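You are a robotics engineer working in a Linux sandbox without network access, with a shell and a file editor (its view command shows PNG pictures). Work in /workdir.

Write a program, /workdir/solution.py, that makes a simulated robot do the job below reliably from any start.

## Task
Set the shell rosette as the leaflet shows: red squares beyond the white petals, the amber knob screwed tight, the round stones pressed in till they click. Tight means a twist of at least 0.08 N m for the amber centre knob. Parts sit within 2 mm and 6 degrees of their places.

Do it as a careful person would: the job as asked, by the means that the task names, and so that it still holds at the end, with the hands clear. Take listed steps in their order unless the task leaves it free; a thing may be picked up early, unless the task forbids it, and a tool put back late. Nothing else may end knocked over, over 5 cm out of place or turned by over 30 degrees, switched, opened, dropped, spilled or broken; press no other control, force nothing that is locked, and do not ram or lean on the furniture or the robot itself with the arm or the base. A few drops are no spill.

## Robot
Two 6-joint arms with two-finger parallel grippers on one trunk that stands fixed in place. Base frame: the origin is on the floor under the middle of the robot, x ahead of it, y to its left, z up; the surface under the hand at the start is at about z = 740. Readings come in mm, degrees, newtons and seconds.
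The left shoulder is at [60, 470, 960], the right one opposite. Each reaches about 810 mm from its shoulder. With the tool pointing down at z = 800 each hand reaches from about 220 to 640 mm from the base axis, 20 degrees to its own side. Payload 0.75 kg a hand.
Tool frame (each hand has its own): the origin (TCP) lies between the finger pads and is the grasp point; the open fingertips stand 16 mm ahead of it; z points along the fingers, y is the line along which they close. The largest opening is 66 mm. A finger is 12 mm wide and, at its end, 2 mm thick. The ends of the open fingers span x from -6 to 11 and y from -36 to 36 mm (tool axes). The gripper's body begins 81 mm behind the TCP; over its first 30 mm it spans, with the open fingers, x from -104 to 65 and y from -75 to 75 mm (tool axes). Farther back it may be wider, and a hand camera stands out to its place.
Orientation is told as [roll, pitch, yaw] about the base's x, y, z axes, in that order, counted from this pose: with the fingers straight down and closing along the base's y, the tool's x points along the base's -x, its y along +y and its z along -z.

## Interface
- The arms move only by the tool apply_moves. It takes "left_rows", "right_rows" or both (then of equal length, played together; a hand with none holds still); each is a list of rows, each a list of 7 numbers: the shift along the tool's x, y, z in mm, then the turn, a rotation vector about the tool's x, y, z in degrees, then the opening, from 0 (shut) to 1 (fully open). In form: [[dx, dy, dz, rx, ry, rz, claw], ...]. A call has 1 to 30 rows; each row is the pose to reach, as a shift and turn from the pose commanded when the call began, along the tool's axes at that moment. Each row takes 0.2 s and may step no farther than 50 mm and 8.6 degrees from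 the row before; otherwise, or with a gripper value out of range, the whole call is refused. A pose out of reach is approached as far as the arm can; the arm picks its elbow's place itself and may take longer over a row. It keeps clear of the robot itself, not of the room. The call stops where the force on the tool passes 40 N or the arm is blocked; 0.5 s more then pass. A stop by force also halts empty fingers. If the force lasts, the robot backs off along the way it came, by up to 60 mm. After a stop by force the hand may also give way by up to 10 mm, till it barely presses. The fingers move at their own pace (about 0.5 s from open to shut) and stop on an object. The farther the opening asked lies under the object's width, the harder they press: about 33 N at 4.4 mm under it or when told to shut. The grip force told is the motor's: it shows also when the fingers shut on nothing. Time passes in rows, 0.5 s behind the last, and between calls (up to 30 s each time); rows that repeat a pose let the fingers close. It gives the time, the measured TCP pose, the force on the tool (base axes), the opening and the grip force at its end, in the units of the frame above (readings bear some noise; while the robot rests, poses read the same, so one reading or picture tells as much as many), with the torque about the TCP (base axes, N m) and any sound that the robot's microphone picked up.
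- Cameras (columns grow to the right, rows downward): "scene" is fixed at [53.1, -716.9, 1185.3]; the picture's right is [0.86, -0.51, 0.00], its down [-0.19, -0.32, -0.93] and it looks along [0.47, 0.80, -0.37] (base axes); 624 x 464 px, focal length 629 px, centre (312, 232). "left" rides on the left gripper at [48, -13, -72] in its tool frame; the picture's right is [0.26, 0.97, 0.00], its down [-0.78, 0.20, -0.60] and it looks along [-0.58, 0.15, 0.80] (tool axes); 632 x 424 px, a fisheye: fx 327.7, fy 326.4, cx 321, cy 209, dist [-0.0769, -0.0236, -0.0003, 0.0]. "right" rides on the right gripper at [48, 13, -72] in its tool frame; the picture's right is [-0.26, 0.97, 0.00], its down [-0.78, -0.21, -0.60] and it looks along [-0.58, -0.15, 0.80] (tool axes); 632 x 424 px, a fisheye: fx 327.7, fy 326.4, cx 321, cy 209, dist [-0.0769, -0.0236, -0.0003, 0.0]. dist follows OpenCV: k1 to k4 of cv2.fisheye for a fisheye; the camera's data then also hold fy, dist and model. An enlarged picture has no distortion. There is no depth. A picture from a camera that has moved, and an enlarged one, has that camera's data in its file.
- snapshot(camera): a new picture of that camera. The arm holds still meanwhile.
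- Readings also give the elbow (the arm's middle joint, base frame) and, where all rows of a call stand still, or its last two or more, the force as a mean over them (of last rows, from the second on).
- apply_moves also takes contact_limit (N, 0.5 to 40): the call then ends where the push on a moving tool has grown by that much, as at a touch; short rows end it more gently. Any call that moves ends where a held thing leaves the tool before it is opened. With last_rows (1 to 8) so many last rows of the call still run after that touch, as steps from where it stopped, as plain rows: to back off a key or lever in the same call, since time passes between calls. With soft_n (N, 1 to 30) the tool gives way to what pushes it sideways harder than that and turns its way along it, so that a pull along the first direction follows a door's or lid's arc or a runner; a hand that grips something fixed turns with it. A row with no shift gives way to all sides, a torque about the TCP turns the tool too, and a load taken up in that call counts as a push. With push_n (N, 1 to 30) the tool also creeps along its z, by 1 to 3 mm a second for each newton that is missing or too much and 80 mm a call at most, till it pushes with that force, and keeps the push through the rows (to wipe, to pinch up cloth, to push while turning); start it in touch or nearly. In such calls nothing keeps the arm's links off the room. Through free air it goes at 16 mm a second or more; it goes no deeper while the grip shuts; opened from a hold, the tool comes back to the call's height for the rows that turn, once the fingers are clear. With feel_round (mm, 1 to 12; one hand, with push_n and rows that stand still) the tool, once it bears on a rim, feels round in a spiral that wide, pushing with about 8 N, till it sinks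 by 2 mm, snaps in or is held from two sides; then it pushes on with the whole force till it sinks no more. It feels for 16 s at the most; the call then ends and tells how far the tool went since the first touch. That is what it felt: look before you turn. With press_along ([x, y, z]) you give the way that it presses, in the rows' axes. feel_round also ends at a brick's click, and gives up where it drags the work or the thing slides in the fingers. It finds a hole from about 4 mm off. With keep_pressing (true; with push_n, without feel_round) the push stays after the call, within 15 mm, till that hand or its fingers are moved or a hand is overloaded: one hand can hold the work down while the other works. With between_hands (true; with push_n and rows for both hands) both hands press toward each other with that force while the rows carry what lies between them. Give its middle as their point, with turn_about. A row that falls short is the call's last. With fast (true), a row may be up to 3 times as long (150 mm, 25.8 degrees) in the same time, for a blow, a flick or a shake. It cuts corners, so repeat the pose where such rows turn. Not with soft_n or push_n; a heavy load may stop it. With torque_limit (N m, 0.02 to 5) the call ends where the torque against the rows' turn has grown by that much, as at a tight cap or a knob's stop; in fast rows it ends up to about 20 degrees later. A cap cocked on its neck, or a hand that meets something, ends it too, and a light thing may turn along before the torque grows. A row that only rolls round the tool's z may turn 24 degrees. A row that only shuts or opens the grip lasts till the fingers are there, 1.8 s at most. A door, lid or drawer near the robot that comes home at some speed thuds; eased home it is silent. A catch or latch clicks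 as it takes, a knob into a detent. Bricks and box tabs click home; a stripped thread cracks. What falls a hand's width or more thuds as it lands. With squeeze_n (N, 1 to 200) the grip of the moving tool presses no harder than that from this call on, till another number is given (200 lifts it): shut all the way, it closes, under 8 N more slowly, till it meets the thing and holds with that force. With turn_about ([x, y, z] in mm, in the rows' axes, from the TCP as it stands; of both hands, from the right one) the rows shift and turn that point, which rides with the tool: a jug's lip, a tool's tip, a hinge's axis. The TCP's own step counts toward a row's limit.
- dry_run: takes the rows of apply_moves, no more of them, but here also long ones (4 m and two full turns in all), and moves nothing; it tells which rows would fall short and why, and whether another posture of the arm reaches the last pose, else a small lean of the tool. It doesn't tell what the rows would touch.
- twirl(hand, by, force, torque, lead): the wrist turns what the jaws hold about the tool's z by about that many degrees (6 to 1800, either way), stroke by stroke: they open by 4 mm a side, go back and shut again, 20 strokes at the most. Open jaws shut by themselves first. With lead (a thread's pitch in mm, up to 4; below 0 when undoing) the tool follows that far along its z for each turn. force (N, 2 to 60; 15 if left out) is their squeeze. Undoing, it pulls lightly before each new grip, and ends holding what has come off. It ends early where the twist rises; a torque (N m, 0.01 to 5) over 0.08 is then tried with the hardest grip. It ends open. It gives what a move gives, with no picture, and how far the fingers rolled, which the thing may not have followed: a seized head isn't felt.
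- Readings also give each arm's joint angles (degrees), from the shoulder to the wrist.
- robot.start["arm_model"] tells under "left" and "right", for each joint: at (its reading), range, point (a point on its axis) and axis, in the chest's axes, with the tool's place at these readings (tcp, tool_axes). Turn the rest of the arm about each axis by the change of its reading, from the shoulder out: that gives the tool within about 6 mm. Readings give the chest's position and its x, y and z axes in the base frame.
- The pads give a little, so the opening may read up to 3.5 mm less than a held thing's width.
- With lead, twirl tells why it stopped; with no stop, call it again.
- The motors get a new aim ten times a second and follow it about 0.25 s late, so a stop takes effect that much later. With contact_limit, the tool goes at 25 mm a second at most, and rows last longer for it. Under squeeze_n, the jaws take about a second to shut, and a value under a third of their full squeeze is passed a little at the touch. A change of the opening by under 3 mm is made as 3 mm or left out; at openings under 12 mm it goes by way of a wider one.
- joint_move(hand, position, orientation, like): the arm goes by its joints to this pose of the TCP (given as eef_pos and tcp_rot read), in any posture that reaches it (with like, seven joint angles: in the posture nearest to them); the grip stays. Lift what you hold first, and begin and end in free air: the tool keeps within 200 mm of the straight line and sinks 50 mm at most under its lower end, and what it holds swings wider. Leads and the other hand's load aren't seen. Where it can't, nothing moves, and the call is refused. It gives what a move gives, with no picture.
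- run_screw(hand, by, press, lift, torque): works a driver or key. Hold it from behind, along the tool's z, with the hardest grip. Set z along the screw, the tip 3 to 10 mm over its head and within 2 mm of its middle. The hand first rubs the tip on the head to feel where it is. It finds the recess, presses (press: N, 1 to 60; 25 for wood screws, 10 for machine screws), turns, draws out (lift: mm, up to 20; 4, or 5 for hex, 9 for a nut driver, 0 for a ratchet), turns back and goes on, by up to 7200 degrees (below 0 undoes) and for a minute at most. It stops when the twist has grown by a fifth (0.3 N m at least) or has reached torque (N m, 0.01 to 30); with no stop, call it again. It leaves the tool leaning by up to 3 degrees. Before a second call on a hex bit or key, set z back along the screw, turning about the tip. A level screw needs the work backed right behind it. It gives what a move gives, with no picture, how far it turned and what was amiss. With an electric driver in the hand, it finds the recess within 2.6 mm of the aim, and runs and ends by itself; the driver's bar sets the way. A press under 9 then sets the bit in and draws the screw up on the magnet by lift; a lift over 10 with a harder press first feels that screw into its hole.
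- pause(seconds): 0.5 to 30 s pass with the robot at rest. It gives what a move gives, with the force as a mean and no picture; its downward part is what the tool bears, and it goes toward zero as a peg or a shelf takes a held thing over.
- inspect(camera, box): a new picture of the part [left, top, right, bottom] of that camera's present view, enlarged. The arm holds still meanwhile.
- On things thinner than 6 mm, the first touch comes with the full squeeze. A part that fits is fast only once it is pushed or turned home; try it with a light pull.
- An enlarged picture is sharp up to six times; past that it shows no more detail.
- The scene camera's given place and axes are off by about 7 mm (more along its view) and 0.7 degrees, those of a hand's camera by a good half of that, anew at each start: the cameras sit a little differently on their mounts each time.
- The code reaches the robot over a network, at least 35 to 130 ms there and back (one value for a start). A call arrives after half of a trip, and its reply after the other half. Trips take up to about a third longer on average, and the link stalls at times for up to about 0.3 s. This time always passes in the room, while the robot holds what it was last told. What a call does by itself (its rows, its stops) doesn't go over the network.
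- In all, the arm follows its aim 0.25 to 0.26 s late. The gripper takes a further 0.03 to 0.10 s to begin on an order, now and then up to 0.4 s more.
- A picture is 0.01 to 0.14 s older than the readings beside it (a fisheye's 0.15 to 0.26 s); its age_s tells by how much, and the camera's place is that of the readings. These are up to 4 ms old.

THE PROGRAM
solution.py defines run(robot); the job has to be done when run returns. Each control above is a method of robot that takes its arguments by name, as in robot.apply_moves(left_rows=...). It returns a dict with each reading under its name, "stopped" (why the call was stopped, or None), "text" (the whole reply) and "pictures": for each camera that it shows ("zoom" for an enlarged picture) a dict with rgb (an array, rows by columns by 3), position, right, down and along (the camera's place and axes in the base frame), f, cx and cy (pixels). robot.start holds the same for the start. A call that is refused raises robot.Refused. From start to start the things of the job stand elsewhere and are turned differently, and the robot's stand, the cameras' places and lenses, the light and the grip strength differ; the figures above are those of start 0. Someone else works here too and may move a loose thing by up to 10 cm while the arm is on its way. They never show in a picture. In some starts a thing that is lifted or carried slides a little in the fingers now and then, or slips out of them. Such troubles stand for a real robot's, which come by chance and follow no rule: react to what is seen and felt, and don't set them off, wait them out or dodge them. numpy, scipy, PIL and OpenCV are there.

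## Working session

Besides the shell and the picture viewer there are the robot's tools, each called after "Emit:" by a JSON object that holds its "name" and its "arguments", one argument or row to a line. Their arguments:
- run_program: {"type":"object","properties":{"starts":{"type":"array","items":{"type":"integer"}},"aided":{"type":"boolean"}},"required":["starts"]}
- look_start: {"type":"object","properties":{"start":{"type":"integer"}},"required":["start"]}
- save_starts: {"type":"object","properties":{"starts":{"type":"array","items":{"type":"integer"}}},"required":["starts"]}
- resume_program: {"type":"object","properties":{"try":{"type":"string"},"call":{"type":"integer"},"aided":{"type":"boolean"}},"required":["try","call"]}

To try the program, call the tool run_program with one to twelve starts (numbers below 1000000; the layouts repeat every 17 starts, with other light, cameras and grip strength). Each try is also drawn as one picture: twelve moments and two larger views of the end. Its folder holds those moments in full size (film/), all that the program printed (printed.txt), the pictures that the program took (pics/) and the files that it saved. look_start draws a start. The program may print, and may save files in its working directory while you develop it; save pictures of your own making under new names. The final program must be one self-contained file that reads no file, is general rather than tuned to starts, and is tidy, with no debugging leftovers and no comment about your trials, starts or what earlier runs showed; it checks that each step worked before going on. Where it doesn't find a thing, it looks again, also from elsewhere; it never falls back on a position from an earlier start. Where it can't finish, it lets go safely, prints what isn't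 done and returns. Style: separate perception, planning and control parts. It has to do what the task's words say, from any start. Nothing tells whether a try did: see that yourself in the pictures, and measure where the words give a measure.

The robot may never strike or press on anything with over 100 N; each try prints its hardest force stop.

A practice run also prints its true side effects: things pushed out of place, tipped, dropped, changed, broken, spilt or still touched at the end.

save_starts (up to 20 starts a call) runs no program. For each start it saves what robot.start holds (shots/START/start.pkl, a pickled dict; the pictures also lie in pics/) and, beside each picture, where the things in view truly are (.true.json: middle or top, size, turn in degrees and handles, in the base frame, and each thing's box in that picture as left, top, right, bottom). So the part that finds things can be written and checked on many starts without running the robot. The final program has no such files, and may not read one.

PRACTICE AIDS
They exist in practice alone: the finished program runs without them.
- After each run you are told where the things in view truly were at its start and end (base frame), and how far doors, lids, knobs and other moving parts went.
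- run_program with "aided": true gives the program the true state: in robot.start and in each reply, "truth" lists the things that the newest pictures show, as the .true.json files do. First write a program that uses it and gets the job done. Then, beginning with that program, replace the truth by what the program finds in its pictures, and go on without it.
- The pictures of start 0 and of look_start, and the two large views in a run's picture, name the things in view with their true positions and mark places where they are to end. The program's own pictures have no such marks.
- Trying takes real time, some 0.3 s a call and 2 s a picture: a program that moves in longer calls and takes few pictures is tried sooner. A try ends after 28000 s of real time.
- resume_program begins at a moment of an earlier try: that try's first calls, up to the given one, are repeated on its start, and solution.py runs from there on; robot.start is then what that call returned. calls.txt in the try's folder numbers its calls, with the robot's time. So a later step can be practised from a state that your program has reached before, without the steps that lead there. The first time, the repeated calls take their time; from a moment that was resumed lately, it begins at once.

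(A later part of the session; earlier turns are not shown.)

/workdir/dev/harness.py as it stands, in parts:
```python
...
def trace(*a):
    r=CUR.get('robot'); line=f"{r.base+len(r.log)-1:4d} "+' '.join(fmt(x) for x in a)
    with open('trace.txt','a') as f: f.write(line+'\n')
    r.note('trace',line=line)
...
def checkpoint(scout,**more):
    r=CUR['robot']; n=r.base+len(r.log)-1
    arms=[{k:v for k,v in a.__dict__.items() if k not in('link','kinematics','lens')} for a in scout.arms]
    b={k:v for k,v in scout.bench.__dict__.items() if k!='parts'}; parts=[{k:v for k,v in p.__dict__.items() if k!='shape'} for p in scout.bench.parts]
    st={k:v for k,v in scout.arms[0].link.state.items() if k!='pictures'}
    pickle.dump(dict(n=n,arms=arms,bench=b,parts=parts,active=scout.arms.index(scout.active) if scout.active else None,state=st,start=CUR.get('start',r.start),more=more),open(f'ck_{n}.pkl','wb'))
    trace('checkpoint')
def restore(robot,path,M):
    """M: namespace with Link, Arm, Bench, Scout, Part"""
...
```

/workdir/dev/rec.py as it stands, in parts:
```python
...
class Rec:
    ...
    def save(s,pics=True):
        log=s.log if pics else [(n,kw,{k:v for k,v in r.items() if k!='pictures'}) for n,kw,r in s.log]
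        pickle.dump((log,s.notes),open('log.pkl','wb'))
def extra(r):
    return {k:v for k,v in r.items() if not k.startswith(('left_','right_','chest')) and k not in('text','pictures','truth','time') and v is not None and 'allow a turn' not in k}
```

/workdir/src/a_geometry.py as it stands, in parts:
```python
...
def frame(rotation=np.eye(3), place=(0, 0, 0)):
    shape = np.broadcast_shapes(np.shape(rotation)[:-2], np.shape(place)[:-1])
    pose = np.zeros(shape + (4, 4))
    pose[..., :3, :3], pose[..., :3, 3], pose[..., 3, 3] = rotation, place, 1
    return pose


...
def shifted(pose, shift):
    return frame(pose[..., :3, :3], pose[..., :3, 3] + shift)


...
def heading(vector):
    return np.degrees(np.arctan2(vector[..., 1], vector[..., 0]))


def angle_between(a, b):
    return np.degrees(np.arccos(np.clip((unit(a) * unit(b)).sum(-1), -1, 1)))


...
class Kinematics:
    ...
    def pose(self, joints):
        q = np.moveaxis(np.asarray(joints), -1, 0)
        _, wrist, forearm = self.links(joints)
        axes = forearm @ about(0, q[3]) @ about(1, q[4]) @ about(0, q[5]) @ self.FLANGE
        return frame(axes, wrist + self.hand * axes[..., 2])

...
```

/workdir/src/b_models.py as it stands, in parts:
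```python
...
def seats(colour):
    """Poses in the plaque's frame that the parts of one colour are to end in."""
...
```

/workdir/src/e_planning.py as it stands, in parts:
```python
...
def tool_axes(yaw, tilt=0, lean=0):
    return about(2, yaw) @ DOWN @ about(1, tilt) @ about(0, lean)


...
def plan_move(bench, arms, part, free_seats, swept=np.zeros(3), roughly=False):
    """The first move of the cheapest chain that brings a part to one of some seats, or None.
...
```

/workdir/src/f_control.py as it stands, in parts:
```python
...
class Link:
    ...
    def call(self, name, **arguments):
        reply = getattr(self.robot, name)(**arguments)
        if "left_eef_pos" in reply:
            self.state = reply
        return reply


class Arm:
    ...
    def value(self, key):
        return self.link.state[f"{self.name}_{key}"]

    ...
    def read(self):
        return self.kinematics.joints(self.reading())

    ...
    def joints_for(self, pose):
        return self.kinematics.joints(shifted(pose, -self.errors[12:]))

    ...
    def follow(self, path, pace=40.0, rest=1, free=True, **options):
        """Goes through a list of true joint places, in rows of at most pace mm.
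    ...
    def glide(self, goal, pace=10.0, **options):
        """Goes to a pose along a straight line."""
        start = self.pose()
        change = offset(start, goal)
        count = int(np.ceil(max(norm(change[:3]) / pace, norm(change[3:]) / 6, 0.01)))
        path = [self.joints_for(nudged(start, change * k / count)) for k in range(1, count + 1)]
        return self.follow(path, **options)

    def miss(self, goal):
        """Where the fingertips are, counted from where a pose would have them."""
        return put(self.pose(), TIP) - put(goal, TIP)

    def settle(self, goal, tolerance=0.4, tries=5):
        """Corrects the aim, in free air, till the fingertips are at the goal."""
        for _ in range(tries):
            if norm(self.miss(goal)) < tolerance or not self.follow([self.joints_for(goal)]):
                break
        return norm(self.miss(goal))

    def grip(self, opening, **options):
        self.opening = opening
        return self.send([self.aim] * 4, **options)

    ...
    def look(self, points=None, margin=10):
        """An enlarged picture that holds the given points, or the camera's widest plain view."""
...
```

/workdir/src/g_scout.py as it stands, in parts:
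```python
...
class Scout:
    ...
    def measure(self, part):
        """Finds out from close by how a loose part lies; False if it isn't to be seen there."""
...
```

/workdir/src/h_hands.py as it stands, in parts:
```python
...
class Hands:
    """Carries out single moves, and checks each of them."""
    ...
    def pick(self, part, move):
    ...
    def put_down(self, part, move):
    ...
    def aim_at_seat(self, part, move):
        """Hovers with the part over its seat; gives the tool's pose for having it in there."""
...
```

```bash
cd /workdir; cat src/d_parts.py; cat dev/rec.py dev/load.py dev/pics.py
```

```text
from c_plaque import *
# ======================================================================================
# Perception: the parts, by their colours and their outlines
# ======================================================================================

TINTS = {"white": (-0.07, 0.16), "pink": (0.34, 0.27), "red": (0.93, 0.08),
         "blue": (-0.34, 0.77), "teal": (-0.77, 0.16), "amber": (0.2, -0.8)}
WIDE_REACHES = (4, 2.5, 1.6, 1.0, 0.7, 0.7)
RESTING, LOOSE = np.diag([0, 0, 1, 4, 4, 0]), np.diag([0.003] * 3 + [1e-4] * 3)


def ramp(values, low, high):
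    return np.clip((values - low) / (high - low), 0, 1)


def likeness(rgb, mat, colour):
    """How surely each pixel has the colour of a part, from 0 to 1."""
    red, blue, light = tint(rgb, mat)
    if colour == "white":
        return ramp(light, 0.1, 0.35) * ramp(blue, 0.02, 0.1) * ramp(-np.abs(red + 0.06), -0.2, -0.12)
    a, b = TINTS[colour]
    along, across = (red * a + blue * b) / (a * a + b * b), (blue * a - red * b) / (a * a + b * b)
    spread = 0.75 if colour == "amber" else 0.4
    return (ramp(along, 0.35, 0.6) * ramp(spread - np.abs(across) / np.maximum(along, 0.1), -0.1, 0.1)
            * ramp(light + np.maximum(red, blue), -1.2, -0.8))


def silhouette(view, points, count):
    """Evenly spaced places on the outline of a convex body: its points, their pixels, the normals."""
    pixels = view.project(points)
    ring = cv2.convexHull(pixels.astype(np.float32), returnPoints=False)[:, 0]
    after = np.roll(ring, -1)
    sides = pixels[after] - pixels[ring]
    ends = np.cumsum(norm(sides))
    stations = (np.arange(count) + 0.5) * ends[-1] / count
    side = np.searchsorted(ends, stations)
    share = 1 - ((ends[side] - stations) / norm(sides[side]))[:, None]
    places = points[ring[side]] * (1 - share) + points[after[side]] * share
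    return places, view.project(places), unit(sides[side][:, ::-1] * [1, -1])


def tangent_planes(view, pixels, normals):
    """Outward normals of the planes through the camera and lines in its picture."""
    local = np.c_[normals * view.focal, -(normals * (pixels - view.centre)).sum(1)]
    return unit(local) @ view.pose[:3, :3].T


def trace_edges(view, points, colour, reach, count=64, floor=0):
    """Looks for the sharp edge of a body within reach of where its outline is expected.

    Gives the outline's points, the planes that the edges lie in, and how clear each edge is
    (below zero where it is hidden, or lower than the floor).
    """
    places, pixels, normals = silhouette(view, points, count)
    scale = view.focal / max(put(inv(view.pose), places)[:, 2].mean(), 30)
    pitch = max(0.7, reach * scale / 24)
    half = int(np.ceil((reach * scale + 4) / pitch))
    steps = np.arange(-half, half + 1) * pitch
    lines = pixels[:, None] + normals[:, None] * steps[:, None]
    beside = normals[:, None, ::-1] * [1, -1] * max(1.0, 0.15 * scale)
    colours = np.mean([sample(view.rgb, lines + k * beside) for k in (-2, -1, 0, 1, 2)], 0)
    slopes = norm(ndimage.gaussian_filter1d(np.log(colours + 30), max(1, 1.0 / pitch), axis=1, order=1))
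    slopes = np.sqrt(slopes / pitch + 1e-6)
    if colour:
        alike = likeness(colours, view.mat, colour) * pitch / scale
        beyond = np.cumsum(alike[:, ::-1], 1)[:, ::-1]
        slopes = slopes * np.exp(-np.maximum(beyond - 1.5 / scale, 0) / 0.8)
    place, height, inside = edge_peaks(slopes * np.exp(-0.35 * (steps / steps[-1]) ** 2), steps)
    clear = ramp(height, 0.06, 0.14) * inside
    core = lines[:, np.abs(steps) <= 0.7 * scale + 2]
    hidden = ~view.shows(core).all(1) | (places[:, 2] < floor)
    if colour:
        hidden |= view.behind_fingers(core).any(1)
        hidden |= view.behind_fingers((pixels + normals * place[:, None])[:, None])[:, 0]
    return places, tangent_planes(view, pixels + normals * place[:, None], normals), np.where(hidden, -1, clear)


def align(poses, terms, prior, softness):
    """One robust step that brings a body's points onto their planes; gives its poses and the misses.

    Each picture has a term and a pose. As a camera's place is never quite right, the further poses
    may shift a little against the first one. The prior is a pose and a stiffness about it.
    """
    points, normals, levels, weights = (np.concatenate(values) for values in zip(*terms))
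    owners = np.repeat(np.arange(len(terms)), [len(term[0]) for term in terms])
    misses = (points * normals).sum(1) - levels
    slopes = np.hstack([normals, np.radians(np.cross(points - poses[owners, :3, 3], normals)),
                        *(normals * (owners == k)[:, None] for k in range(1, len(terms)))])
    slips = (poses[1:, :3, 3] - poses[0, :3, 3]).ravel()
    stiffness = np.diag(np.r_[[1e-3] * 3, [2e-4] * 3, [0.3] * len(slips)])
    stiffness[:6, :6] += prior[1]
    pull, change = np.r_[prior[1] @ offset(poses[0], prior[0]), -0.3 * slips], np.zeros(len(stiffness))
    for _ in range(4):
        trust = np.maximum(weights, 0) / (1 + ((misses + slopes @ change) / softness) ** 2)
        change = np.linalg.solve(slopes.T * trust @ slopes + stiffness, pull - slopes.T @ (trust * misses))
    change /= max(1, np.abs(change).max() / 25)
    places = poses[:, :3, 3] + change[:3] + np.r_[0, 0, 0, change[6:]].reshape(-1, 3)
    return frame(rot(change[3:6]) @ poses[:, :3, :3], places), misses + slopes @ change


def fit_edges(views, corners, colour, pose, prior, reaches=(2.5, 1.6, 1.0, 0.7, 0.7), floor=0):
    """Refines a part's pose on its edges; also gives the share of its outline that agrees."""
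    poses = np.array([pose] * len(views))
    for reach in reaches:
        terms = []
        for view, pose in zip(views, poses):
            places, normals, clear = trace_edges(view, put(pose, corners), colour, reach, floor=floor)
            terms.append((places, normals, normals @ view.pose[:3, 3], clear))
        poses, misses = align(poses, terms, prior, reach / 4)
    clear = np.concatenate([term[3] for term in terms])
    agreeing = (np.maximum(clear, 0) * np.exp(-(misses / 0.2) ** 2)).sum()
    return poses[0], agreeing / max((clear >= 0).sum(), 24 * len(views))


def colour_patch(view, colour, place, radius):
    """The outline in pixels of the patch of a colour that lies nearest to a place, or None."""
    middle = view.project(place)
    span = radius * view.focal / max(put(inv(view.pose), place)[2], 20)
    stride = max(1, int(span / 80))
    axes = [np.arange(max(0, int(m - span)), min(size, int(m + span)), stride) for m, size in zip(middle, view.size)]
    if min(map(len, axes)) < 5:
        return None
    pixels = np.stack(np.meshgrid(*axes), -1)
    mask = (likeness(sample(view.rgb, pixels), view.mat, colour) > 0.4) & ~view.behind_fingers(pixels)
    grain = max(2, int(span / stride / radius * (4 if colour == "amber" else 1)))
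    mask = cv2.morphologyEx(mask.astype(np.uint8), cv2.MORPH_CLOSE, np.ones((3, 3), np.uint8))
    mask = ndimage.binary_opening(ndimage.binary_fill_holes(mask), np.ones((grain, grain)))
    labels, count = ndimage.label(mask)
    patches = [pixels[labels == k + 1] for k in range(count)]
    patches = [p for p in patches if len(p) * (stride * radius / span) ** 2 > 50]
    if not patches:
        return None
    return cv2.convexHull(min(patches, key=lambda p: norm(p.mean(0) - middle)).astype(np.float32))[:, 0]


def patch_planes(views, colour, place, radius):
    """Planes that touch a part's colour patches from all round, and how far the part must reach each."""
    normals, found = about(2, np.arange(0, 360, 11.25))[:, :2, 0], []
    for view in views:
        patch = colour_patch(view, colour, place, radius)
        if patch is None:
            return None
        pixels = patch[(normals @ patch.T).argmax(1)]
        outside = pixels[:, None] + normals[:, None] * np.array([2, 5, 9])[:, None]
        free = view.shows(outside).all(1) & ~view.behind_fingers(outside).any(1)
        planes = tangent_planes(view, pixels, normals)
        found.append((planes, planes @ view.pose[:3, 3] + 0.3, free * (0.15 if colour == "white" else 0.5)))
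    return [np.concatenate(values) for values in zip(*found)]


def fit_patches(planes, corners, pose, prior, rounds=7):
    """Rough pose of a part from the planes round its colour patches, and the mean misfit."""
    normals, levels, snug = planes
    for _ in range(rounds):
        placed = put(pose, corners)
        points = placed[(normals @ placed.T).argmax(1)]
        weights = np.where((points * normals).sum(1) < levels, 1, snug)
        (pose,), misses = align(pose[None], [(points, normals, levels, weights)], prior, 1.5)
    return pose, np.mean(weights * np.log1p(misses ** 2))


def best_fits(views, planes, shape, colour, starts, stiffness, count):
    """Edge fits from those of the starting poses that go best with the colour patches."""
    rough = [(*fit_patches(planes, shape.corners, start, (start, stiffness)), start) for start in starts]
    tried, fits = [], []
    for pose, _, start in sorted(rough, key=lambda fit: fit[1]):
        if len(tried) < count and all(shape.apart(pose, other) > 1.5 for other in tried):
            tried.append(pose)
            fits.append(fit_edges(views, shape.corners, colour, pose, (start, stiffness), WIDE_REACHES))
    return fits


def sole_evidence(view, shape, pose):
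    """From -1 to 1: whether the crisp rim of the flat sole shows where this pose would have it."""
    sight = view.pose[:3, 3] - pose[:3, 3]
    if unit(sight) @ pose[:3, 2] > -0.3 or shape is KNOB:
        return 0
    places, pixels, normals = silhouette(view, put(pose, shape.corners[shape.corners[:, 2] == 0]), 240)
    lines = pixels[:, None] + normals[:, None] * np.linspace(-1.2, 1.2, 49)[:, None] * view.focal / norm(sight)
    colours = ndimage.uniform_filter1d(np.log(sample(view.rgb, lines) + 30), 10, axis=0, mode="wrap")
    fine, coarse = (ndimage.gaussian_filter1d(colours, width, axis=1, order=1) for width in (1.5, 4.5))
    facing = (unit(places - pose[:3, 3]) - pose[:3, 2]) @ unit(sight)
    crisp = norm(fine - coarse)[facing > min(0.7, np.median(facing)), 16:33].max(1)
    return 2 * ramp(np.percentile(crisp, 30), 0.005, 0.015) - 1


def locate_part(views, colour, place, levels):
    """The pose of a loose part, the share of its outline that agrees, and its lead over other attitudes.

    It may rest in any of its ways on one of the given levels, or lean on something.
    """
    shape, fits, starts = SHAPES[colour], [], []
    planes = patch_planes(views, colour, place, 35)
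    if planes is None:
        return None, 0, 0
    for level, (way, rest) in itertools.product(levels, enumerate(shape.rests)):
        turns = np.arange(0, 360 / shape.folds if way < 2 else 360, 30 if shape is SQUARE and way < 2 else 45)
        starts += [frame(about(2, turns), np.r_[place[:2], level]) @ rest]
        fits += best_fits(views, planes, shape, colour, starts[-1], RESTING, 3)
    if max(share for _, share in fits) < 0.75:
        leaning = best_fits(views, planes, shape, colour, np.vstack(starts[:len(shape.rests)]), LOOSE, 8)
        fits += [(pose, share - 0.1) for pose, share in leaning if shape.lean(pose) > 7 or not levels]
    scores = np.array([share + 0.15 * np.mean([sole_evidence(view, shape, pose) for view in views])
                       for pose, share in fits])
    pose, share = fits[scores.argmax()]
    rivals = [angle_between(other[2, :3], shape.twins[:, :3, :3] @ pose[2, :3]).min() > 20 for other, _ in fits]
    return shape.upheld(pose), share, scores.max() - scores[rivals].max(initial=0)


def refit_part(view, colour, guess, stiffness, floor=0):
    """The pose of a part that should lie near a guess, and the share of its outline that agrees."""
    shape, prior = SHAPES[colour], (guess, stiffness)
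    fits = [fit_edges([view], shape.corners, colour, guess, prior, floor=floor)]
    planes = patch_planes([view], colour, put(guess, shape.middle), 30)
    if planes is None:
        return guess, 0
    if fits[0][1] < 0.65:
        rough = fit_patches(planes, shape.corners, guess, prior)[0]
        fits += [fit_edges([view], shape.corners, colour, start, prior, WIDE_REACHES, floor) for start in (guess, rough)]
    return max(fits, key=lambda fit: fit[1])


def finger_edges(view):
    """Points on the fingertips' outlines, and the planes in the camera's frame that they are seen in."""
    shift = np.zeros(3)
    for reach in (3, 1.5, 0.8):
        fingers = [(FINGER_END + EY * view.gap / 2) * [1, side, 1] + shift for side in (-1, 1)]
        traces = [trace_edges(view, put(view.tool, finger), None, reach, 90) for finger in fingers]
        places, normals, clear = (np.concatenate(values) for values in zip(*traces))
        points = put(inv(view.tool), places) - shift
        found = (clear > 0.5) & (points[:, 2] > -5)
        term = places[found], normals[found], normals[found] @ view.pose[:3, 3], clear[found]
        rigid = view.tool, np.diag([0.05] * 3 + [1e3] * 3)
        shift = shift + (inv(view.tool) @ align(view.tool[None], [term], rigid, reach / 4)[0])[0, :3, 3]
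    return points[found], normals[found] @ view.pose[:3, :3]


def mat_colour(views, plaque):
    """The colour of the mat, from a ring round the near side of the plaque."""
    radius, angle = grid([120, 130, 140], np.arange(80, 280, 5))
    ring = plaque[:3, 3] * [1, 1, 0] + MAT_Z * EZ + radius[:, None] * about(2, angle)[..., 0]
    colours = np.vstack([view.colours_at(ring) for view in views])
    colours = colours[colours[:, 0] > 1.2 * colours[:, 2]]
    return np.median(colours, 0)


def chart(views):
    """The table from above: a grid of places, and the median tint that the views give each."""
    x, y = np.meshgrid(np.arange(150, 950, 2.0), np.arange(-560, 560, 2.0), indexing="ij")
    places = np.stack([x, y, np.full_like(x, MAT_Z)], -1)
    tints = np.sort([np.stack(tint(view.colours_at(places), view.mat), -1).astype(np.float16) for view in views], 0)
    middle = (~np.isnan(tints)).sum(0, keepdims=True) // 2
    return places, np.nan_to_num(np.take_along_axis(tints, middle, 0)[0].astype(np.float32), nan=-1)


def find_mat(places, tints, plaque):
    """The mat's pose and half sizes: the patch of its colour that the plaque lies on."""
    plain = (norm(tints[..., :2]) < 0.09) & (np.abs(tints[..., 2]) < 0.6)
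    distance = norm(places[..., :2] - plaque[:2, 3])
    labels, _ = ndimage.label(ndimage.binary_opening(plain & (distance > PLAQUE_RADIUS), np.ones((9, 9))))
    near = np.bincount(labels[(labels > 0) & (distance < 170)]).argmax()
    middle, size, turn = cv2.minAreaRect(places[labels == near][:, :2].astype(np.float32))
    quarter = round(turn / 90)
    return frame(about(2, turn - 90 * quarter), np.r_[middle, MAT_Z]), np.roll(size, quarter) / 2 + 1


def find_leaflet(places, tints, mat, half):
    """Pose and half width of the leaflet's foot: the first step up in brightness behind the mat."""
    depth = put(inv(mat), places)[..., 0] - half[0]
    light = ndimage.uniform_filter(tints[..., 2], 3)
    rise = np.roll(light, -2, 0) - np.roll(light, 3, 0)
    steps = (rise > 0.22) & (np.roll(light, -2, 0) > -0.1) & (depth > 20) & (depth < 200) & (np.roll(light, 4, 0) > -0.9)
    columns = np.flatnonzero(steps.any(0))
    feet = places[steps.argmax(0)[columns], columns]
    best = np.zeros(len(feet), bool)
    for a, b in itertools.combinations(feet[::6], 2):
        if abs(b[0] - a[0]) < 0.4 * abs(b[1] - a[1]):
            best = max(best, np.abs(np.cross(feet - a, unit(b - a))[:, 2]) < 4, key=np.sum)
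    line = max(np.split(feet[best], np.flatnonzero(np.diff(feet[best, 1]) > 25) + 1), key=len)
    if len(line) < 80:
        return mat @ frame(place=[half[0] + 35, 0, TABLE_Z - MAT_Z]), half[1]
    slope, start = np.polyfit(line[:, 1], line[:, 0], 1)
    middle, seen = (line[0, 1] + line[-1, 1]) / 2, np.ptp(line[:, 1]) / 2
    pose = frame(about(2, -np.degrees(np.arctan(slope))), [start + slope * middle - 5, middle, TABLE_Z])
    return pose, max(seen, 2 * LEAFLET_HALF - seen)


def spot_parts(view):
    """Colour, rough place and worth of every patch in a picture that could be a part."""
    spots = []
    for colour in TINTS:
        mask = (likeness(cv2.blur(view.rgb, (2, 2)), view.mat, colour) > 0.45) & (view.fingers == 0)
        mask = cv2.morphologyEx(mask.astype(np.uint8), cv2.MORPH_CLOSE, np.ones((3, 3), np.uint8))
        grain = int(max(2, (6 if colour == "amber" else 3) * view.focal / (view.pose[2, 3] - MAT_Z) / 1.2))
        mask = cv2.morphologyEx(mask, cv2.MORPH_OPEN, np.ones((grain, grain), np.uint8))
        _, _, boxes, middles = cv2.connectedComponentsWithStats(mask)
        for box, middle in zip(boxes[1:], middles[1:]):
            place = view.on_level(middle, MAT_Z + (15 if colour == "amber" else 7))
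            local, ray = put(inv(view.pose), place), view.rays(middle)
            area = box[4] * (local[2] / view.focal) ** 2 * local[2] / norm(local)
            least, most = (300, 1800) if colour == "amber" else (130, 1500)
            if least < area < most and -ray[2] > 0.4 and box[4] > 0.3 * box[2] * box[3]:
                spots.append((colour, place, ray[2] ** 4 * min(area / least, 2.5)))
    return spots
"""dev harness: records all calls"""
import pickle, numpy as np, time
class Rec:
    def __init__(s,robot):
        s.__dict__.update(r=robot,start=robot.start,Refused=robot.Refused,log=[('start',{},robot.start)],notes=[],t0=time.time())
    def __getattr__(s,n):
        f=getattr(s.r,n)
        def g(**kw):
            r=f(**kw); s.log.append((n,kw,r)); return r
        return g
    def note(s,tag,**kw): s.notes.append((len(s.log)-1,tag,kw))
    def save(s,pics=True):
        log=s.log if pics else [(n,kw,{k:v for k,v in r.items() if k!='pictures'}) for n,kw,r in s.log]
        pickle.dump((log,s.notes),open('log.pkl','wb'))
def extra(r):
    return {k:v for k,v in r.items() if not k.startswith(('left_','right_','chest')) and k not in('text','pictures','truth','time') and v is not None and 'allow a turn' not in k}
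import sys; sys.path[:0]=['/workdir/src','/workdir/dev']
from f_control import *
import pickle
from mont import mont
np.set_printoptions(precision=2,suppress=True,linewidth=170)
class FakeRobot:
    def __init__(s,st): s.start=st
def load(run):
    """returns arms, log, notes, and a function giving the View of log entry k"""
    log,notes=pickle.load(open(f'/workdir/runs/{run}/log.pkl','rb'))
    link=Link(FakeRobot(log[0][2])); arms={h:Arm(link,h) for h in ('left','right')}
    cal=[kw for k,t,kw in notes if t=='cal']
    if cal:
        for a,e in zip(arms.values(),cal[-1]["errors"]): a.errors=e+np.r_[np.zeros(14),5*run.startswith("009")]
    def view(k):
        j=k
        while 'left_eef_pos' not in log[j][2]: j-=1
        link.state=log[j][2]; return View(log[k][2]['pictures']['zoom'],arms[log[k][1]['camera']])
    for h,a in arms.items():
        ks=[k for k,t,kw in notes if t=='finger' and log[k][1]['camera']==h]
        if ks:
            c=view(ks[0]).rgb[:200].reshape(-1,3); c=c[(c[:,0]>c[:,2]*1.2)&(c[:,0]<c[:,2]*1.8)&(c[:,1]>90)]; a.mat=np.median(c,0)
    if cal and 'mat' in cal[-1]:
        for a,m in zip(arms.values(),cal[-1]['mat']): a.mat=m
    return arms,log,notes,view
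def bgr(v): return np.ascontiguousarray(v.rgb[...,::-1].astype(np.uint8))

def draw(im,v,P,col=(0,255,0)):
    h=cv2.convexHull(v.project(P).astype(np.float32))[:,0]; cv2.polylines(im,[(h*16).astype(np.int32)],True,col,1,cv2.LINE_AA,4); return im
import sys,glob; sys.path.insert(0,'/workdir/dev')
from mont import mont
# usage: pics.py run slice cols scale
fs=sorted(glob.glob(f'/workdir/runs/{sys.argv[1]}*/pics/*.png'),key=lambda f:int(f.split('/')[-1].split('_')[0])); fs=[f for f in fs if not f.split('/')[-1].startswith('000')]
sel=[]
for part in sys.argv[2].split(','):
    sel+=eval(f'fs[{part}]') if ':' in part else [fs[int(part)]]
print(len(fs),[f.split('/')[-1][:-4] for f in sel]); mont(sel,int(sys.argv[3]),'/workdir/tmp/a.png',float(sys.argv[4]))
```

View /workdir/start0/pics/000_scene.png

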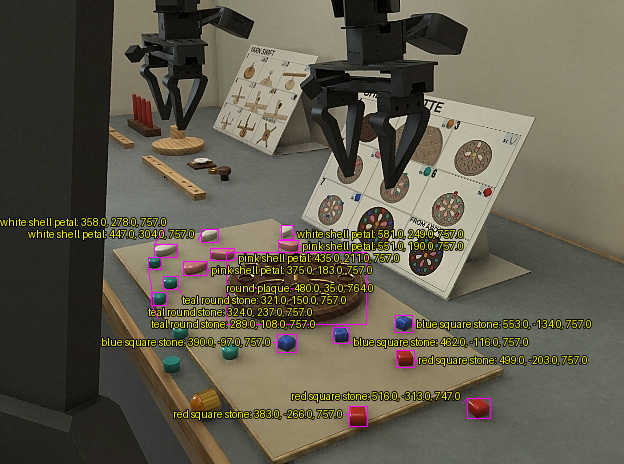

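```bash
cd /workdir; cat runs/011_start5/trace.txt | sed -n 1,90p; ls runs/011_start5; cat dev/x1.py | head -80
```

```text
  91 checkpoint
  95 ==== white True [453.1 374.9 757.2]
  95 plan ('left', True)
  97 pick refit [0.2 -0.4 0.6 -0.0 -0.0 -0.3] 0.93
  99 above [3.0 -0.4 1.5]
 103 at [0.9 0.5 3.2]
 105 settled [-0.3 -0.5 -1.0]
 106 shut 20.70 22.40 33.10 [-2.0 -0.3 -0.5]
 107 lifted 20.70
 110 in hand [-0.2 1.3 -0.6 0.1 0.1 0.1] 0.91
 110 plaque [0.1 -0.4 0.1 -0.1 -0.1 -0.1]
 111 over [0.0 -0.3 -0.4]
 116 settled [-0.1 0.1 -1.2]
 117 inserted [0.0 0.6 2.3] [-7.3 6.9 2.3]
 117 checkpoint
 120 seat [0.1 -0.0 0.9 0.1 0.1 -0.6] 0.72 0.96
 120 checkpoint
 127 ==== pink True [356.2 316.6 757.0]
 127 plan ('left', True)
 130 pick refit [0.4 -1.2 0.7 -0.0 -0.0 -0.1] 0.91
 132 above [-2.8 1.4 -1.1]
 138 at [-1.0 0.1 1.2]
 140 settled [1.4 0.3 1.3]
 141 shut 20.70 22.40 33.20 [1.8 -0.3 1.7]
 142 lifted 20.70
 144 in hand [-0.2 -1.6 -0.2 -0.0 -0.5 -0.1] 0.64
 144 plaque [0.1 0.0 0.1 0.0 0.0 -0.1]
 145 over [-2.1 -0.3 -1.6]
 150 settled [1.4 0.1 0.2]
 151 inserted [-0.5 0.6 0.6] [-1.3 0.1 5.9]
 151 checkpoint
 154 seat [-0.3 0.3 0.8 -0.0 0.4 -0.0] 0.72 0.97
 154 checkpoint
 156 ==== teal True [261.8 297.2 746.9]
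 156 plan ('left', True)
 158 pick refit [0.1 -0.2 0.4 0.0 0.0 0.2] 0.97
 160 above [1.3 -1.9 1.8]
 163 at [1.1 -0.4 -0.1]
 165 settled [-1.4 -0.6 -0.6]
 166 shut 19.50 20.90 33.40 [-2.7 -0.0 -0.0]
 167 lifted 19.50
 169 in hand [1.3 -0.2 -0.5 -0.0 0.9 0.0] 0.91
 169 plaque [0.1 -0.1 0.4 -0.1 -0.1 -0.1]
 170 over [0.2 0.7 1.1]
 175 settled [-1.4 0.4 -2.1]
 176 inserted [-0.4 0.2 1.3] [-9.2 7.5 7.9]
 176 checkpoint
 179 seat [0.2 -0.1 0.9 0.0 0.3 0.0] 0.78 0.87
 179 checkpoint
 181 ==== white True [356.5 388.4 757.1]
 181 plan ('left', True)
 183 pick refit [-0.1 0.1 0.8 -0.0 0.0 -0.4] 0.91
 185 above [-1.0 0.8 1.3]
 191 at [2.1 -1.1 1.0]
 193 settled [-1.5 1.6 -1.4]
 194 shut 20.70 22.40 33.00 [-1.8 1.3 -1.3]
 195 lifted 20.70
 197 in hand [0.3 -0.1 0.1 0.0 0.7 -0.0] 0.94
 197 plaque [-0.0 0.0 0.2 0.1 -0.0 -0.1]
 198 over [-0.1 -1.0 0.9]
 203 settled [-0.1 0.3 1.3]
 204 inserted [0.4 -0.2 3.8] [-10.3 7.0 10.1]
 204 checkpoint
 207 seat [0.1 0.0 1.2 0.2 -0.1 -0.6] 0.64 1.24
 207 checkpoint
 212 ==== pink True [461.7 305.0 757.3]
 212 plan ('left', True)
 215 pick refit [-0.5 -0.0 0.6 -0.0 0.0 -0.3] 0.93
 217 above [-0.1 -0.9 -0.4]
 218 at [0.5 -0.2 -0.8]
 220 settled [-0.3 1.2 0.3]
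 221 shut 20.70 22.40 33.20 [-0.1 1.1 0.5]
 222 lifted 20.70
 224 in hand [0.1 0.6 -0.4 -0.0 2.3 0.3] 0.63
 224 plaque [-0.6 0.1 -0.1 0.0 -0.1 -0.1]
 225 over [0.3 0.6 -1.7]
 230 settled [-0.5 0.6 -0.8]
 231 inserted [0.2 1.3 2.3] [-4.6 4.5 4.3]
 231 checkpoint
 234 seat [0.0 0.2 0.8 0.6 -1.0 -1.8] 0.49 0.98
 234 checkpoint
calls.txt
ck_117.pkl
ck_120.pkl
ck_151.pkl
ck_154.pkl
ck_176.pkl
ck_179.pkl
ck_204.pkl
ck_207.pkl
ck_231.pkl
ck_234.pkl
ck_91.pkl
film
film.png
log.pkl
pics
printed.txt
solution.py
trace.txt
import sys; sys.path[:0]=['/workdir/src','/workdir/dev']
from f_control import *
from rec import *
np.set_printoptions(precision=2,suppress=True,linewidth=170)
def box(x,y,z): return np.array(list(itertools.product(x,y,z)),float)
HAND=np.vstack([box([-6,11],[-36,36],[16]),box([-25,20],[-72,72],[-45]),box([-25,35],[-75,75],[-81,-115]),box([-110],[-25,25],[-81,-140]),box([70],[-30,30],[-65,-100])])
def tool_axes(yaw,tilt=0,lean=0): return about(2,yaw)@DOWN@about(1,tilt)@about(0,lean)
def room(poses,plaque):
    P=poses[...,None,:3,3]+(poses[...,None,:3,:3]@HAND[:,:,None])[...,0]
    h=P[...,2]-RIM_Z
    leaf=(plaque[0,3]+125+(P[...,2]-TABLE_Z)*0.6-P[...,0])*.85
    return np.minimum(np.minimum(h,leaf),np.maximum(P[...,0]-180,P[...,2]-850)).min(-1)
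def vantages(arm,target,plaque,dist,clear,rise=15,low=0.6):
    yaw,tilt,lean,d=grid(np.arange(-180,180,15),np.arange(-45,31,15),[-25,0,25],dist)
    R=tool_axes(yaw,tilt,lean); sight=arm.eye[:3,:3]@about(0,rise)[:,2]
    T=frame(R,target-(R@(arm.eye[:3,3]+d[:,None]*sight)[...,None])[...,0])
    q=arm.joints_for(T); steep=-(R@sight)[:,2]
    ok=(arm.kinematics.slack(q)>2)&(room(T,plaque)>clear)&(steep>low)&(np.abs(q[:,3])<80)&(q[:,4]>25)
    return q[ok],steep[ok]
def travel(arm,q,plaque,clear=40):
    a=arm.joints()
    for lift in (0,40,80,140):
        path=[a]+([arm.joints_for(shifted(arm.pose_at(x),lift*EZ)) for x in (a,q)] if lift else [])+[q]
        S=np.vstack([np.linspace(u,v,12) for u,v in zip(path,path[1:])]); c=room(arm.pose_at(S),plaque)
        if c.min()>=min(clear,c[0],c[-1])-1: break
    ok=arm.follow(path[1:])
    if not ok: print('travel stopped',extra(arm.link.state))
def park(arm,plaque): travel(arm,arm.joints_for(frame(tool_axes(-10*arm.side),[290,440*arm.side,960])),plaque)
def setup(robot,n=8):
    link=Link(robot); arms=[Arm(link,h) for h in ('left','right')]
    plaque=frame(place=[520,30,RIM_Z]); sight=[]
    for a in arms: a.sync(); park(a,plaque)
    for arm in arms:
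        used=[]
        for k in range(n):
            first=not any(s[0] is arm for s in sight)
            q,steep=vantages(arm,plaque[:3,3],plaque,[290] if first else [180,230],110 if first else 60)
            if first: i=np.argmax(steep-np.abs(q[:,5]-q[:,0])/300-np.abs(q[:,3])/200-sum(np.exp(-norm(q-u)/30) for u in used))
            else: i=np.argmax(np.min([norm((q-u)*[3,2,2,1.5,1.5,.6]) for u in used],0))
            used.append(q[i]); travel(arm,q[i],plaque)
            P=plaque
            if first:
                v=arm.look(); C=search_plaque(v,inv(v.pose)@plaque,130,range(-30,30,3) if not sight else range(-12,13,3),(.9,.95,1,1.05,1.1))
                if C is not None: P=v.pose@C
            v=arm.look(put(P,RIM),20)
            C=search_plaque(v,inv(v.pose)@P,40,range(-9,10,3),(.92,.96,1,1.04,1.08) if k<3 else (1,))
            C=trace_plaque(v,C) if C is not None else None
            if C is None: print(arm.name,k,'not seen'); continue
            e=offset(plaque,v.pose@C)
            if not sight: P=v.pose@C; plaque=frame(about(2,heading(P[:3,0])),[*P[:2,3],RIM_Z])
            sight.append((arm,v.read,C)); plaque=calibrate(arms,sight,plaque)
            if k>=n-2: print(arm.name,k,e)
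        park(arm,plaque)
    for a in arms: print(a.name,a.errors)
    print('plaque',plaque[:3,3],heading(plaque[:3,0]),robot.start.get('truth',[{}])[0].get('centre'),robot.start.get('truth',[{}])[0].get('yaw'))
    return link,arms,plaque,sight
def settle(arm,goal,tol=0.5,tries=5,point=(0,0,10)):
    for k in range(tries):
        e=put(goal,point)-put(arm.pose(),point)
        if norm(e)<tol: break
        arm.follow([arm.joints_for(goal)],rest=2)
    return put(goal,point)-put(arm.pose(),point),k
def see_plaque(arm,plaque):
    v=arm.look(); g=inv(v.pose)@plaque; C=search_plaque(v,g,25,range(-21,22,3),(1,)); C=trace_plaque(v,C) if C is not None else None
    if C is None: print('plaque unseen'); return plaque
    P=v.pose@C; print('plaque moved',offset(plaque,P)); return frame(about(2,heading(P[:3,0])),[*P[:2,3],RIM_Z])
```

```bash
cd /workdir; cat > solution.py <<'E'
import sys; sys.path[:0]=['/workdir/src','/workdir/dev']
from harness import *
from h_hands import *
def run(robot):
  robot,S,more=restore(robot,'/workdir/runs/011_start5/ck_176.pkl',globals())
  try:
    arm=S.arms[0]; seat=S.bench.plaque@more['seat']; tool=seat@more['grasp']
    print('tilt',angle_between(tool[:3,2],-EZ))
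    for k in range(9):
        arm.follow([arm.joints_for(shifted(tool,-(3+3*k)*EZ))],3,free=False)
        print(k,arm.miss(tool),np.array(arm.value('ft_force')),arm.gap(),extra(arm.link.state))
    print(arm.link.state['text'][-600:])
  finally: robot.save()
E
```

```text
(no output)
```

Emit:
{"name": "resume_program", "arguments": {
  "try": "011_start5",
  "call": 176,
  "aided": true
}}

```text
start 5: the program ran to its end; ended at 368 s after 9 calls; force stops 2, the hardest at 42 N; side effects: ro round0 is still touched; picture: runs/014_start5/film.png
truly, at the start (base frame, mm): round plaque middle [480.0, 127.0, 764.0], turned -90.0 degrees; white shell petal middle [455.0, 376.0, 757.0], turned 55.0 degrees; red square stone middle [519.0, -145.0, 757.0], turned 8.0 degrees; pink shell petal middle [359.0, 319.0, 757.0], turned -100.0 degrees; blue square stone middle [440.0, -74.0, 757.0], turned 56.0 degrees; white shell petal middle [360.0, 390.0, 757.0], turned 144.0 degrees; red square stone middle [399.0, -170.0, 757.0], turned -31.0 degrees; pink shell petal middle [552.0, 335.0, 757.0], turned -144.0 degrees; blue square stone middle [556.0, -65.0, 757.0], turned -150.0 degrees; white shell petal middle [613.0, 355.0, 747.0], turned 88.0 degrees; red square stone middle [555.0, -175.0, 757.0], turned 123.0 degrees; pink shell petal middle [465.0, 307.0, 757.0], turned 175.0 degrees; blue square stone middle [460.0, -26.0, 757.0], turned -28.0 degrees; teal round stone middle [265.0, 299.0, 747.0], turned 27.0 degrees; teal round stone middle [267.0, 217.0, 747.0], turned 124.0 degrees; teal round stone middle [269.0, 171.0, 752.0], turned 177.0 degrees
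truly, at the end (base frame, mm): round plaque middle [480.0, 127.0, 764.0], turned -90.0 degrees; white shell petal middle [459.0, 89.0, 777.0], turned -120.0 degrees; red square stone middle [519.0, -145.0, 757.0], turned 8.0 degrees; pink shell petal middle [437.0, 127.0, 777.0], turned -179.0 degrees; blue square stone middle [440.0, -74.0, 757.0], turned 56.0 degrees; white shell petal middle [360.0, 390.0, 757.0], turned 144.0 degrees; red square stone middle [399.0, -170.0, 757.0], turned -31.0 degrees; pink shell petal middle [552.0, 335.0, 757.0], turned -144.0 degrees; blue square stone middle [556.0, -65.0, 757.0], turned -150.0 degrees; white shell petal middle [613.0, 355.0, 747.0], turned 88.0 degrees; red square stone middle [555.0, -175.0, 757.0], turned 123.0 degrees; pink shell petal middle [465.0, 307.0, 757.0], turned 175.0 degrees; blue square stone middle [460.0, -26.0, 757.0], turned -28.0 degrees; teal round stone middle [415.0, 164.0, 779.0], turned -14.0 degrees; teal round stone middle [267.0, 217.0, 747.0], turned 124.0 degrees; teal round stone middle [269.0, 171.0, 751.0], turned 177.0 degrees
resumed; drift 0.10000000000002274
tilt 9.458735907356793
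0 [-0.2 -0.   1.5] [-11.   10.3   9. ] 19.5 {}
1 [-0.1  0.   1.3] [-11.3  10.8  13.9] 19.5 {}
2 [ 0.  -0.1  1.3] [-8.7  9.9 17.2] 19.5 {}
3 [ 0.2 -0.2  1.3] [-16.   15.8  21.1] 19.5 {}
4 [ 0.6 -0.2  1.2] [-8.6  7.2 26.2] 19.5 {}
5 [ 0.8 -0.3  1. ] [-8.7  7.2 30.9] 19.5 {}
6 [ 0.9 -0.5  1. ] [-10.7  10.   33.2] 19.5 {}
7 [ 0.6 -0.4  1.5] [-6.1  5.4  0.5] 19.5 {'stopped': 'stopped in row 3 (left hand): the force on the tool passed its limit at 42 N (the readings are from after the stop); the commanded pose is now the measured one', 'stops so far': '1, the hardest at 42 N', 'stopped in row 3 (left hand)': 'the force on the tool passed its limit at 42 N (the readings are from after the stop); the commanded pose is now the measured one'}
8 [ 0.9 -0.7  1.4] [-7.1  5.6  1. ] 19.5 {'stopped': 'stopped in row 13 (left hand): the force on the tool passed its limit at 40 N (the readings are from after the stop); the commanded pose is now the measured one', 'stops so far': '2, the hardest at 42 N', 'stopped in row 13 (left hand)': 'the force on the tool passed its limit at 40 N (the readings are from after the stop); the commanded pose is now the measured one'}
ot: [0.0, -3.1, 8.3]
right_ft_force: [0.6, 0.4, 0.0]
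right_moment: [-0.05, 0.02, 0.0]
right_finger_gap: 66.0
right_grasp_force: 0.1
right_joint angles: [-2.5, -19.7, 0.0, 135.8, 0.6, 60.9, -11.1]
right_elbow: [15.1, -467.9, 1261.9]
left joints allow a turn about the tool's z of: [160.0, -180.0]
chest position: [-0.1, -0.1, 959.9]
chest axes: [[1.0, -0.0001, 0.0], [0.0001, 1.0, 0.0], [0.0, 0.0, 1.0]]
stops so far: 2, the hardest at 42 N
stopped in row 13 (left hand): the force on the tool passed its limit at 40 N (the readings are from after the stop); the commanded pose is now the measured one
```

```bash
cd /workdir; cat > solution.py <<'E'
import sys; sys.path[:0]=['/workdir/src','/workdir/dev']
from harness import *
from h_hands import *
def run(robot):
  robot,S,more=restore(robot,'/workdir/runs/011_start5/ck_179.pkl',globals())
  try:
    arm=S.arms[0]; part=[p for p in S.bench.parts if p.colour=='teal' and p.seat is not None][0]; seat=S.bench.plaque@part.seat
    arm.look(put(seat,CUBE*[25,25,8]),4)
    axes=tool_axes(heading(arm.pose()[:3,1])-90); tool=frame(axes,seat[:3,3]+15*EZ-axes@TIP)
    arm.glide(shifted(tool,20*EZ)); arm.grip(0); arm.glide(shifted(tool,6*EZ)); arm.settle(shifted(tool,6*EZ),0.8,3); print(arm.miss(tool))
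    for k in range(9):
        ok=arm.follow([arm.joints_for(shifted(tool,-(0+3*k)*EZ))],3,free=False)
        print(k,arm.miss(tool),np.array(arm.value('ft_force')),arm.gap(),extra(arm.link.state))
        if not ok: break
    arm.look(put(seat,CUBE*[25,25,8]),4)
    arm.glide(shifted(tool,20*EZ)); arm.grip(40); arm.look(put(seat,CUBE*[25,25,8]),4)
  finally: robot.save()
E
```

```text
(no output)
```

Emit:
{"name": "resume_program", "arguments": {
  "try": "011_start5",
  "call": 179,
  "aided": true
}}

```text
start 5: the program ran to its end; ended at 379 s after 18 calls; force stops 1, the hardest at 43 N; side effects: none; picture: runs/015_start5/film.png
truly, at the start (base frame, mm): round plaque middle [480.0, 127.0, 764.0], turned -90.0 degrees; white shell petal middle [455.0, 376.0, 757.0], turned 55.0 degrees; red square stone middle [519.0, -145.0, 757.0], turned 8.0 degrees; pink shell petal middle [359.0, 319.0, 757.0], turned -100.0 degrees; blue square stone middle [440.0, -74.0, 757.0], turned 56.0 degrees; white shell petal middle [360.0, 390.0, 757.0], turned 144.0 degrees; red square stone middle [399.0, -170.0, 757.0], turned -31.0 degrees; pink shell petal middle [552.0, 335.0, 757.0], turned -144.0 degrees; blue square stone middle [556.0, -65.0, 757.0], turned -150.0 degrees; white shell petal middle [613.0, 355.0, 747.0], turned 88.0 degrees; red square stone middle [555.0, -175.0, 757.0], turned 123.0 degrees; pink shell petal middle [465.0, 307.0, 757.0], turned 175.0 degrees; blue square stone middle [460.0, -26.0, 757.0], turned -28.0 degrees; teal round stone middle [265.0, 299.0, 747.0], turned 27.0 degrees; teal round stone middle [267.0, 217.0, 747.0], turned 124.0 degrees; teal round stone middle [269.0, 171.0, 752.0],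 turned 177.0 degrees
truly, at the end (base frame, mm): round plaque middle [480.0, 127.0, 764.0], turned -90.0 degrees; white shell petal middle [459.0, 89.0, 777.0], turned -120.0 degrees; red square stone middle [519.0, -145.0, 757.0], turned 8.0 degrees; pink shell petal middle [437.0, 127.0, 777.0], turned -179.0 degrees; blue square stone middle [440.0, -74.0, 757.0], turned 56.0 degrees; white shell petal middle [360.0, 390.0, 757.0], turned 144.0 degrees; red square stone middle [399.0, -170.0, 757.0], turned -31.0 degrees; pink shell petal middle [552.0, 335.0, 757.0], turned -144.0 degrees; blue square stone middle [556.0, -65.0, 757.0], turned -150.0 degrees; white shell petal middle [613.0, 355.0, 747.0], turned 88.0 degrees; pink shell petal middle [465.0, 307.0, 757.0], turned 175.0 degrees; blue square stone middle [460.0, -26.0, 757.0], turned -28.0 degrees; teal round stone middle [414.0, 165.0, 777.0], turned -14.0 degrees; teal round stone middle [267.0, 217.0, 747.0], turned 124.0 degrees; teal round stone middle [269.0, 171.0, 751.0], turned 177.0 degrees; teal round stone middle [311.0, 143.0, 757.0], turned 30.0 degrees
resumed; drift 0.19999999999998863
[-0.2  0.4  6. ]
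0 [ 1.6 -0.8  1.7] [-9.3  8.2  3.2] 0.0 {}
1 [ 2.1 -1.1  1.3] [ 1.8 -2.  10.8] 0.0 {}
2 [ 2.2 -1.   1.3] [ 2.4 -0.5 12.8] 0.0 {}
3 [ 2.4 -0.9  1.2] [-3.1  5.  17.5] 0.0 {}
4 [ 2.5 -1.2  0.2] [-3.2  3.8 23.9] 0.0 {'heard': 'snap'}
5 [ 2.7 -1.3  0.1] [-3.8  4.4 27.7] 0.0 {}
6 [ 2.8 -1.5 -0. ] [-5.6  6.5 32.9] 0.0 {}
7 [ 3.1 -1.6 -0. ] [-8.8  8.4 35.5] 0.0 {}
8 [ 3.1 -1.5  0.6] [-3.   3.5  0.7] 0.0 {'stopped': 'stopped in row 3 (left hand): the force on the tool passed its limit at 43 N (the readings are from after the stop); the commanded pose is now the measured one', 'stops so far': '1, the hardest at 43 N', 'stopped in row 3 (left hand)': 'the force on the tool passed its limit at 43 N (the readings are from after the stop); the commanded pose is now the measured one'}
```

```bash
cd /workdir; cat > solution.py <<'E'
import sys; sys.path[:0]=['/workdir/src','/workdir/dev']
from harness import *
from h_hands import *
def run(robot):
  robot,S,more=restore(robot,'/workdir/runs/011_start5/ck_91.pkl',globals())
  try:
    H=Hands(S); bench=S.bench; part=[p for p in bench.parts if p.colour=='amber'][0]
    for k in range(3):
        ok=S.measure(part); trace('====',ok,part.place)
        move=plan_move(bench,S.arms,part,seats('amber')); trace('plan',move.arm.name,move.seat is not None,angle_between((part.pose@move.grasp)[:3,2],-EZ))
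        H.pick(part,move)
        if move.seat is None: H.put_down(part,move); continue
        arm=move.arm; tool=H.aim_at_seat(part,move)
        arm.glide(shifted(tool,12*EZ),6); arm.settle(shifted(tool,12*EZ)); trace('over',arm.miss(shifted(tool,12*EZ)))
        checkpoint(S,tool=tool,grasp=move.grasp,arm=arm.name)
        for d in (9,7,5,3,1,-1):
            arm.follow([arm.joints_for(shifted(tool,d*EZ))],2,free=False); trace(d,arm.miss(tool),arm.value('ft_force'),extra(arm.link.state))
        checkpoint(S,tool=tool,grasp=move.grasp,arm=arm.name)
        arm.look(put(bench.plaque,CUBE*[30,30,20]))
        r=arm.link.call('twirl',hand=arm.name,by=360,lead=1.0,torque=0.08); trace(arm.miss(tool),extra(r)); print(r['text'][-500:])
        arm.look(put(bench.plaque,CUBE*[30,30,20]))
        break
  finally: robot.save(); print(open('trace.txt').read())
E
```

```text
(no output)
```

Emit:
{"name": "resume_program", "arguments": {
  "try": "011_start5",
  "call": 91,
  "aided": true
}}

```text
start 5: the program ran to its end; ended at 339 s after 50 calls; force stops 0; side effects: ro boss is still touched; picture: runs/016_start5/film.png
truly, at the start (base frame, mm): round plaque middle [480.0, 127.0, 764.0], turned -90.0 degrees; white shell petal middle [455.0, 376.0, 757.0], turned 55.0 degrees; red square stone middle [519.0, -145.0, 757.0], turned 8.0 degrees; pink shell petal middle [359.0, 319.0, 757.0], turned -100.0 degrees; blue square stone middle [440.0, -74.0, 757.0], turned 56.0 degrees; white shell petal middle [360.0, 390.0, 757.0], turned 144.0 degrees; red square stone middle [399.0, -170.0, 757.0], turned -31.0 degrees; pink shell petal middle [552.0, 335.0, 757.0], turned -144.0 degrees; blue square stone middle [556.0, -65.0, 757.0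], turned -150.0 degrees; white shell petal middle [613.0, 355.0, 747.0], turned 88.0 degrees; red square stone middle [555.0, -175.0, 757.0], turned 123.0 degrees; pink shell petal middle [465.0, 307.0, 757.0], turned 175.0 degrees; blue square stone middle [460.0, -26.0, 757.0], turned -28.0 degrees; teal round stone middle [265.0, 299.0, 747.0], turned 27.0 degrees; teal round stone middle [267.0, 217.0, 747.0], turned 124.0 degrees; teal round stone middle [269.0, 171.0, 752.0], turned 177.0 degrees
truly, at the end (base frame, mm): round plaque middle [479.0, 125.0, 764.0], turned -90.0 degrees; white shell petal middle [455.0, 376.0, 757.0], turned 55.0 degrees; red square stone middle [519.0, -145.0, 757.0], turned 8.0 degrees; pink shell petal middle [359.0, 319.0, 757.0], turned -100.0 degrees; blue square stone middle [440.0, -74.0, 757.0], turned 56.0 degrees; white shell petal middle [360.0, 390.0, 757.0], turned 144.0 degrees; red square stone middle [399.0, -170.0, 757.0], turned -31.0 degrees; pink shell petal middle [552.0, 335.0, 757.0], turned -144.0 degrees; blue square stone middle [556.0, -65.0, 757.0], turned -150.0 degrees; white shell petal middle [613.0, 355.0, 747.0], turned 88.0 degrees; red square stone middle [555.0, -175.0, 757.0], turned 123.0 degrees; pink shell petal middle [465.0, 307.0, 757.0], turned 175.0 degrees; blue square stone middle [460.0, -26.0, 757.0], turned -28.0 degrees; teal round stone middle [265.0, 299.0, 747.0], turned 27.0 degrees; teal round stone middle [267.0, 217.0, 747.0], turned 124.0 degrees; teal round stone middle [269.0, 171.0, 751.0], turned 177.0 degrees
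resumed; drift 0.20000000000004547
.4]
left_elbow: [258.0, 295.2, 1114.9]
right_eef_pos: [294.4, -477.9, 929.0]
right_tcp_rot: [0.2, -2.8, 8.4]
right_ft_force: [1.2, -1.4, -0.4]
right_moment: [0.01, -0.01, -0.03]
right_finger_gap: 66.0
right_grasp_force: 0.1
right_joint angles: [-2.5, -19.3, 0.0, 135.9, 0.8, 60.7, -11.3]
right_elbow: [17.1, -468.0, 1263.2]
chest position: [-0.1, 0.1, 960.0]
chest axes: [[1.0, 0.0, 0.0], [0.0, 1.0, 0.0], [0.0, 0.0, 1.0]]
fingers rolled: 143.0
strokes: 5
stopped: the arm has no room for the strokes
  93 ==== True [315.6 -75.0 763.1]
  93 plan right False 0.01
  96 pick refit [0.9 1.1 0.1 -0.0 0.0 0.4] 0.61
  98 above [-0.3 0.4 0.6]
  99 at [-0.0 1.1 1.7]
 101 settled [0.5 0.4 -1.0]
 102 shut 26.40 27.80 33.30 [0.7 0.8 -0.8]
 103 lifted 26.40
 105 in hand [-0.1 -0.4 -0.3 -0.0 0.9 0.0] 0.67
 106 down [-0.9 -0.7 -0.4]
 110 ==== True [326.1 -26.3 763.1]
 110 plan left True 0.02
 115 pick refit [0.9 -2.2 0.3 0.0 -0.0 -0.3] 0.62
 117 above [1.3 -2.1 3.3]
 120 at [0.3 -1.4 1.0]
 122 settled [0.0 1.9 -0.5]
 123 shut 26.40 27.80 33.10 [-0.1 2.6 -0.3]
 124 lifted 26.40
 126 in hand [0.9 1.0 -0.7 0.1 0.7 0.0] 0.64
 126 plaque [0.2 -0.3 0.2 0.1 -0.1 -0.1]
 132 over [0.2 -0.3 -2.0]
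 132 checkpoint
 133 9 [0.6 -1.4 8.8] [8.8 -7.0 -4.8] {}
 134 7 [0.7 -1.5 9.0] [10.3 -8.2 -3.2] {}
 135 5 [0.8 -1.4 7.6] [-1.1 1.3 2.8] {}
 136 3 [0.8 -1.1 6.6] [-8.2 7.1 4.0] {}
 137 1 [0.9 -1.2 6.5] [-16.4 14.3 7.8] {}
 138 -1 [1.1 -1.2 6.4] [0.2 -1.2 15.2] {}
 138 checkpoint
 140 [5.9 -6.7 7.2] {'stopped': 'the arm has no room for the strokes', 'fingers rolled': 143.0, 'strokes': 5}
```

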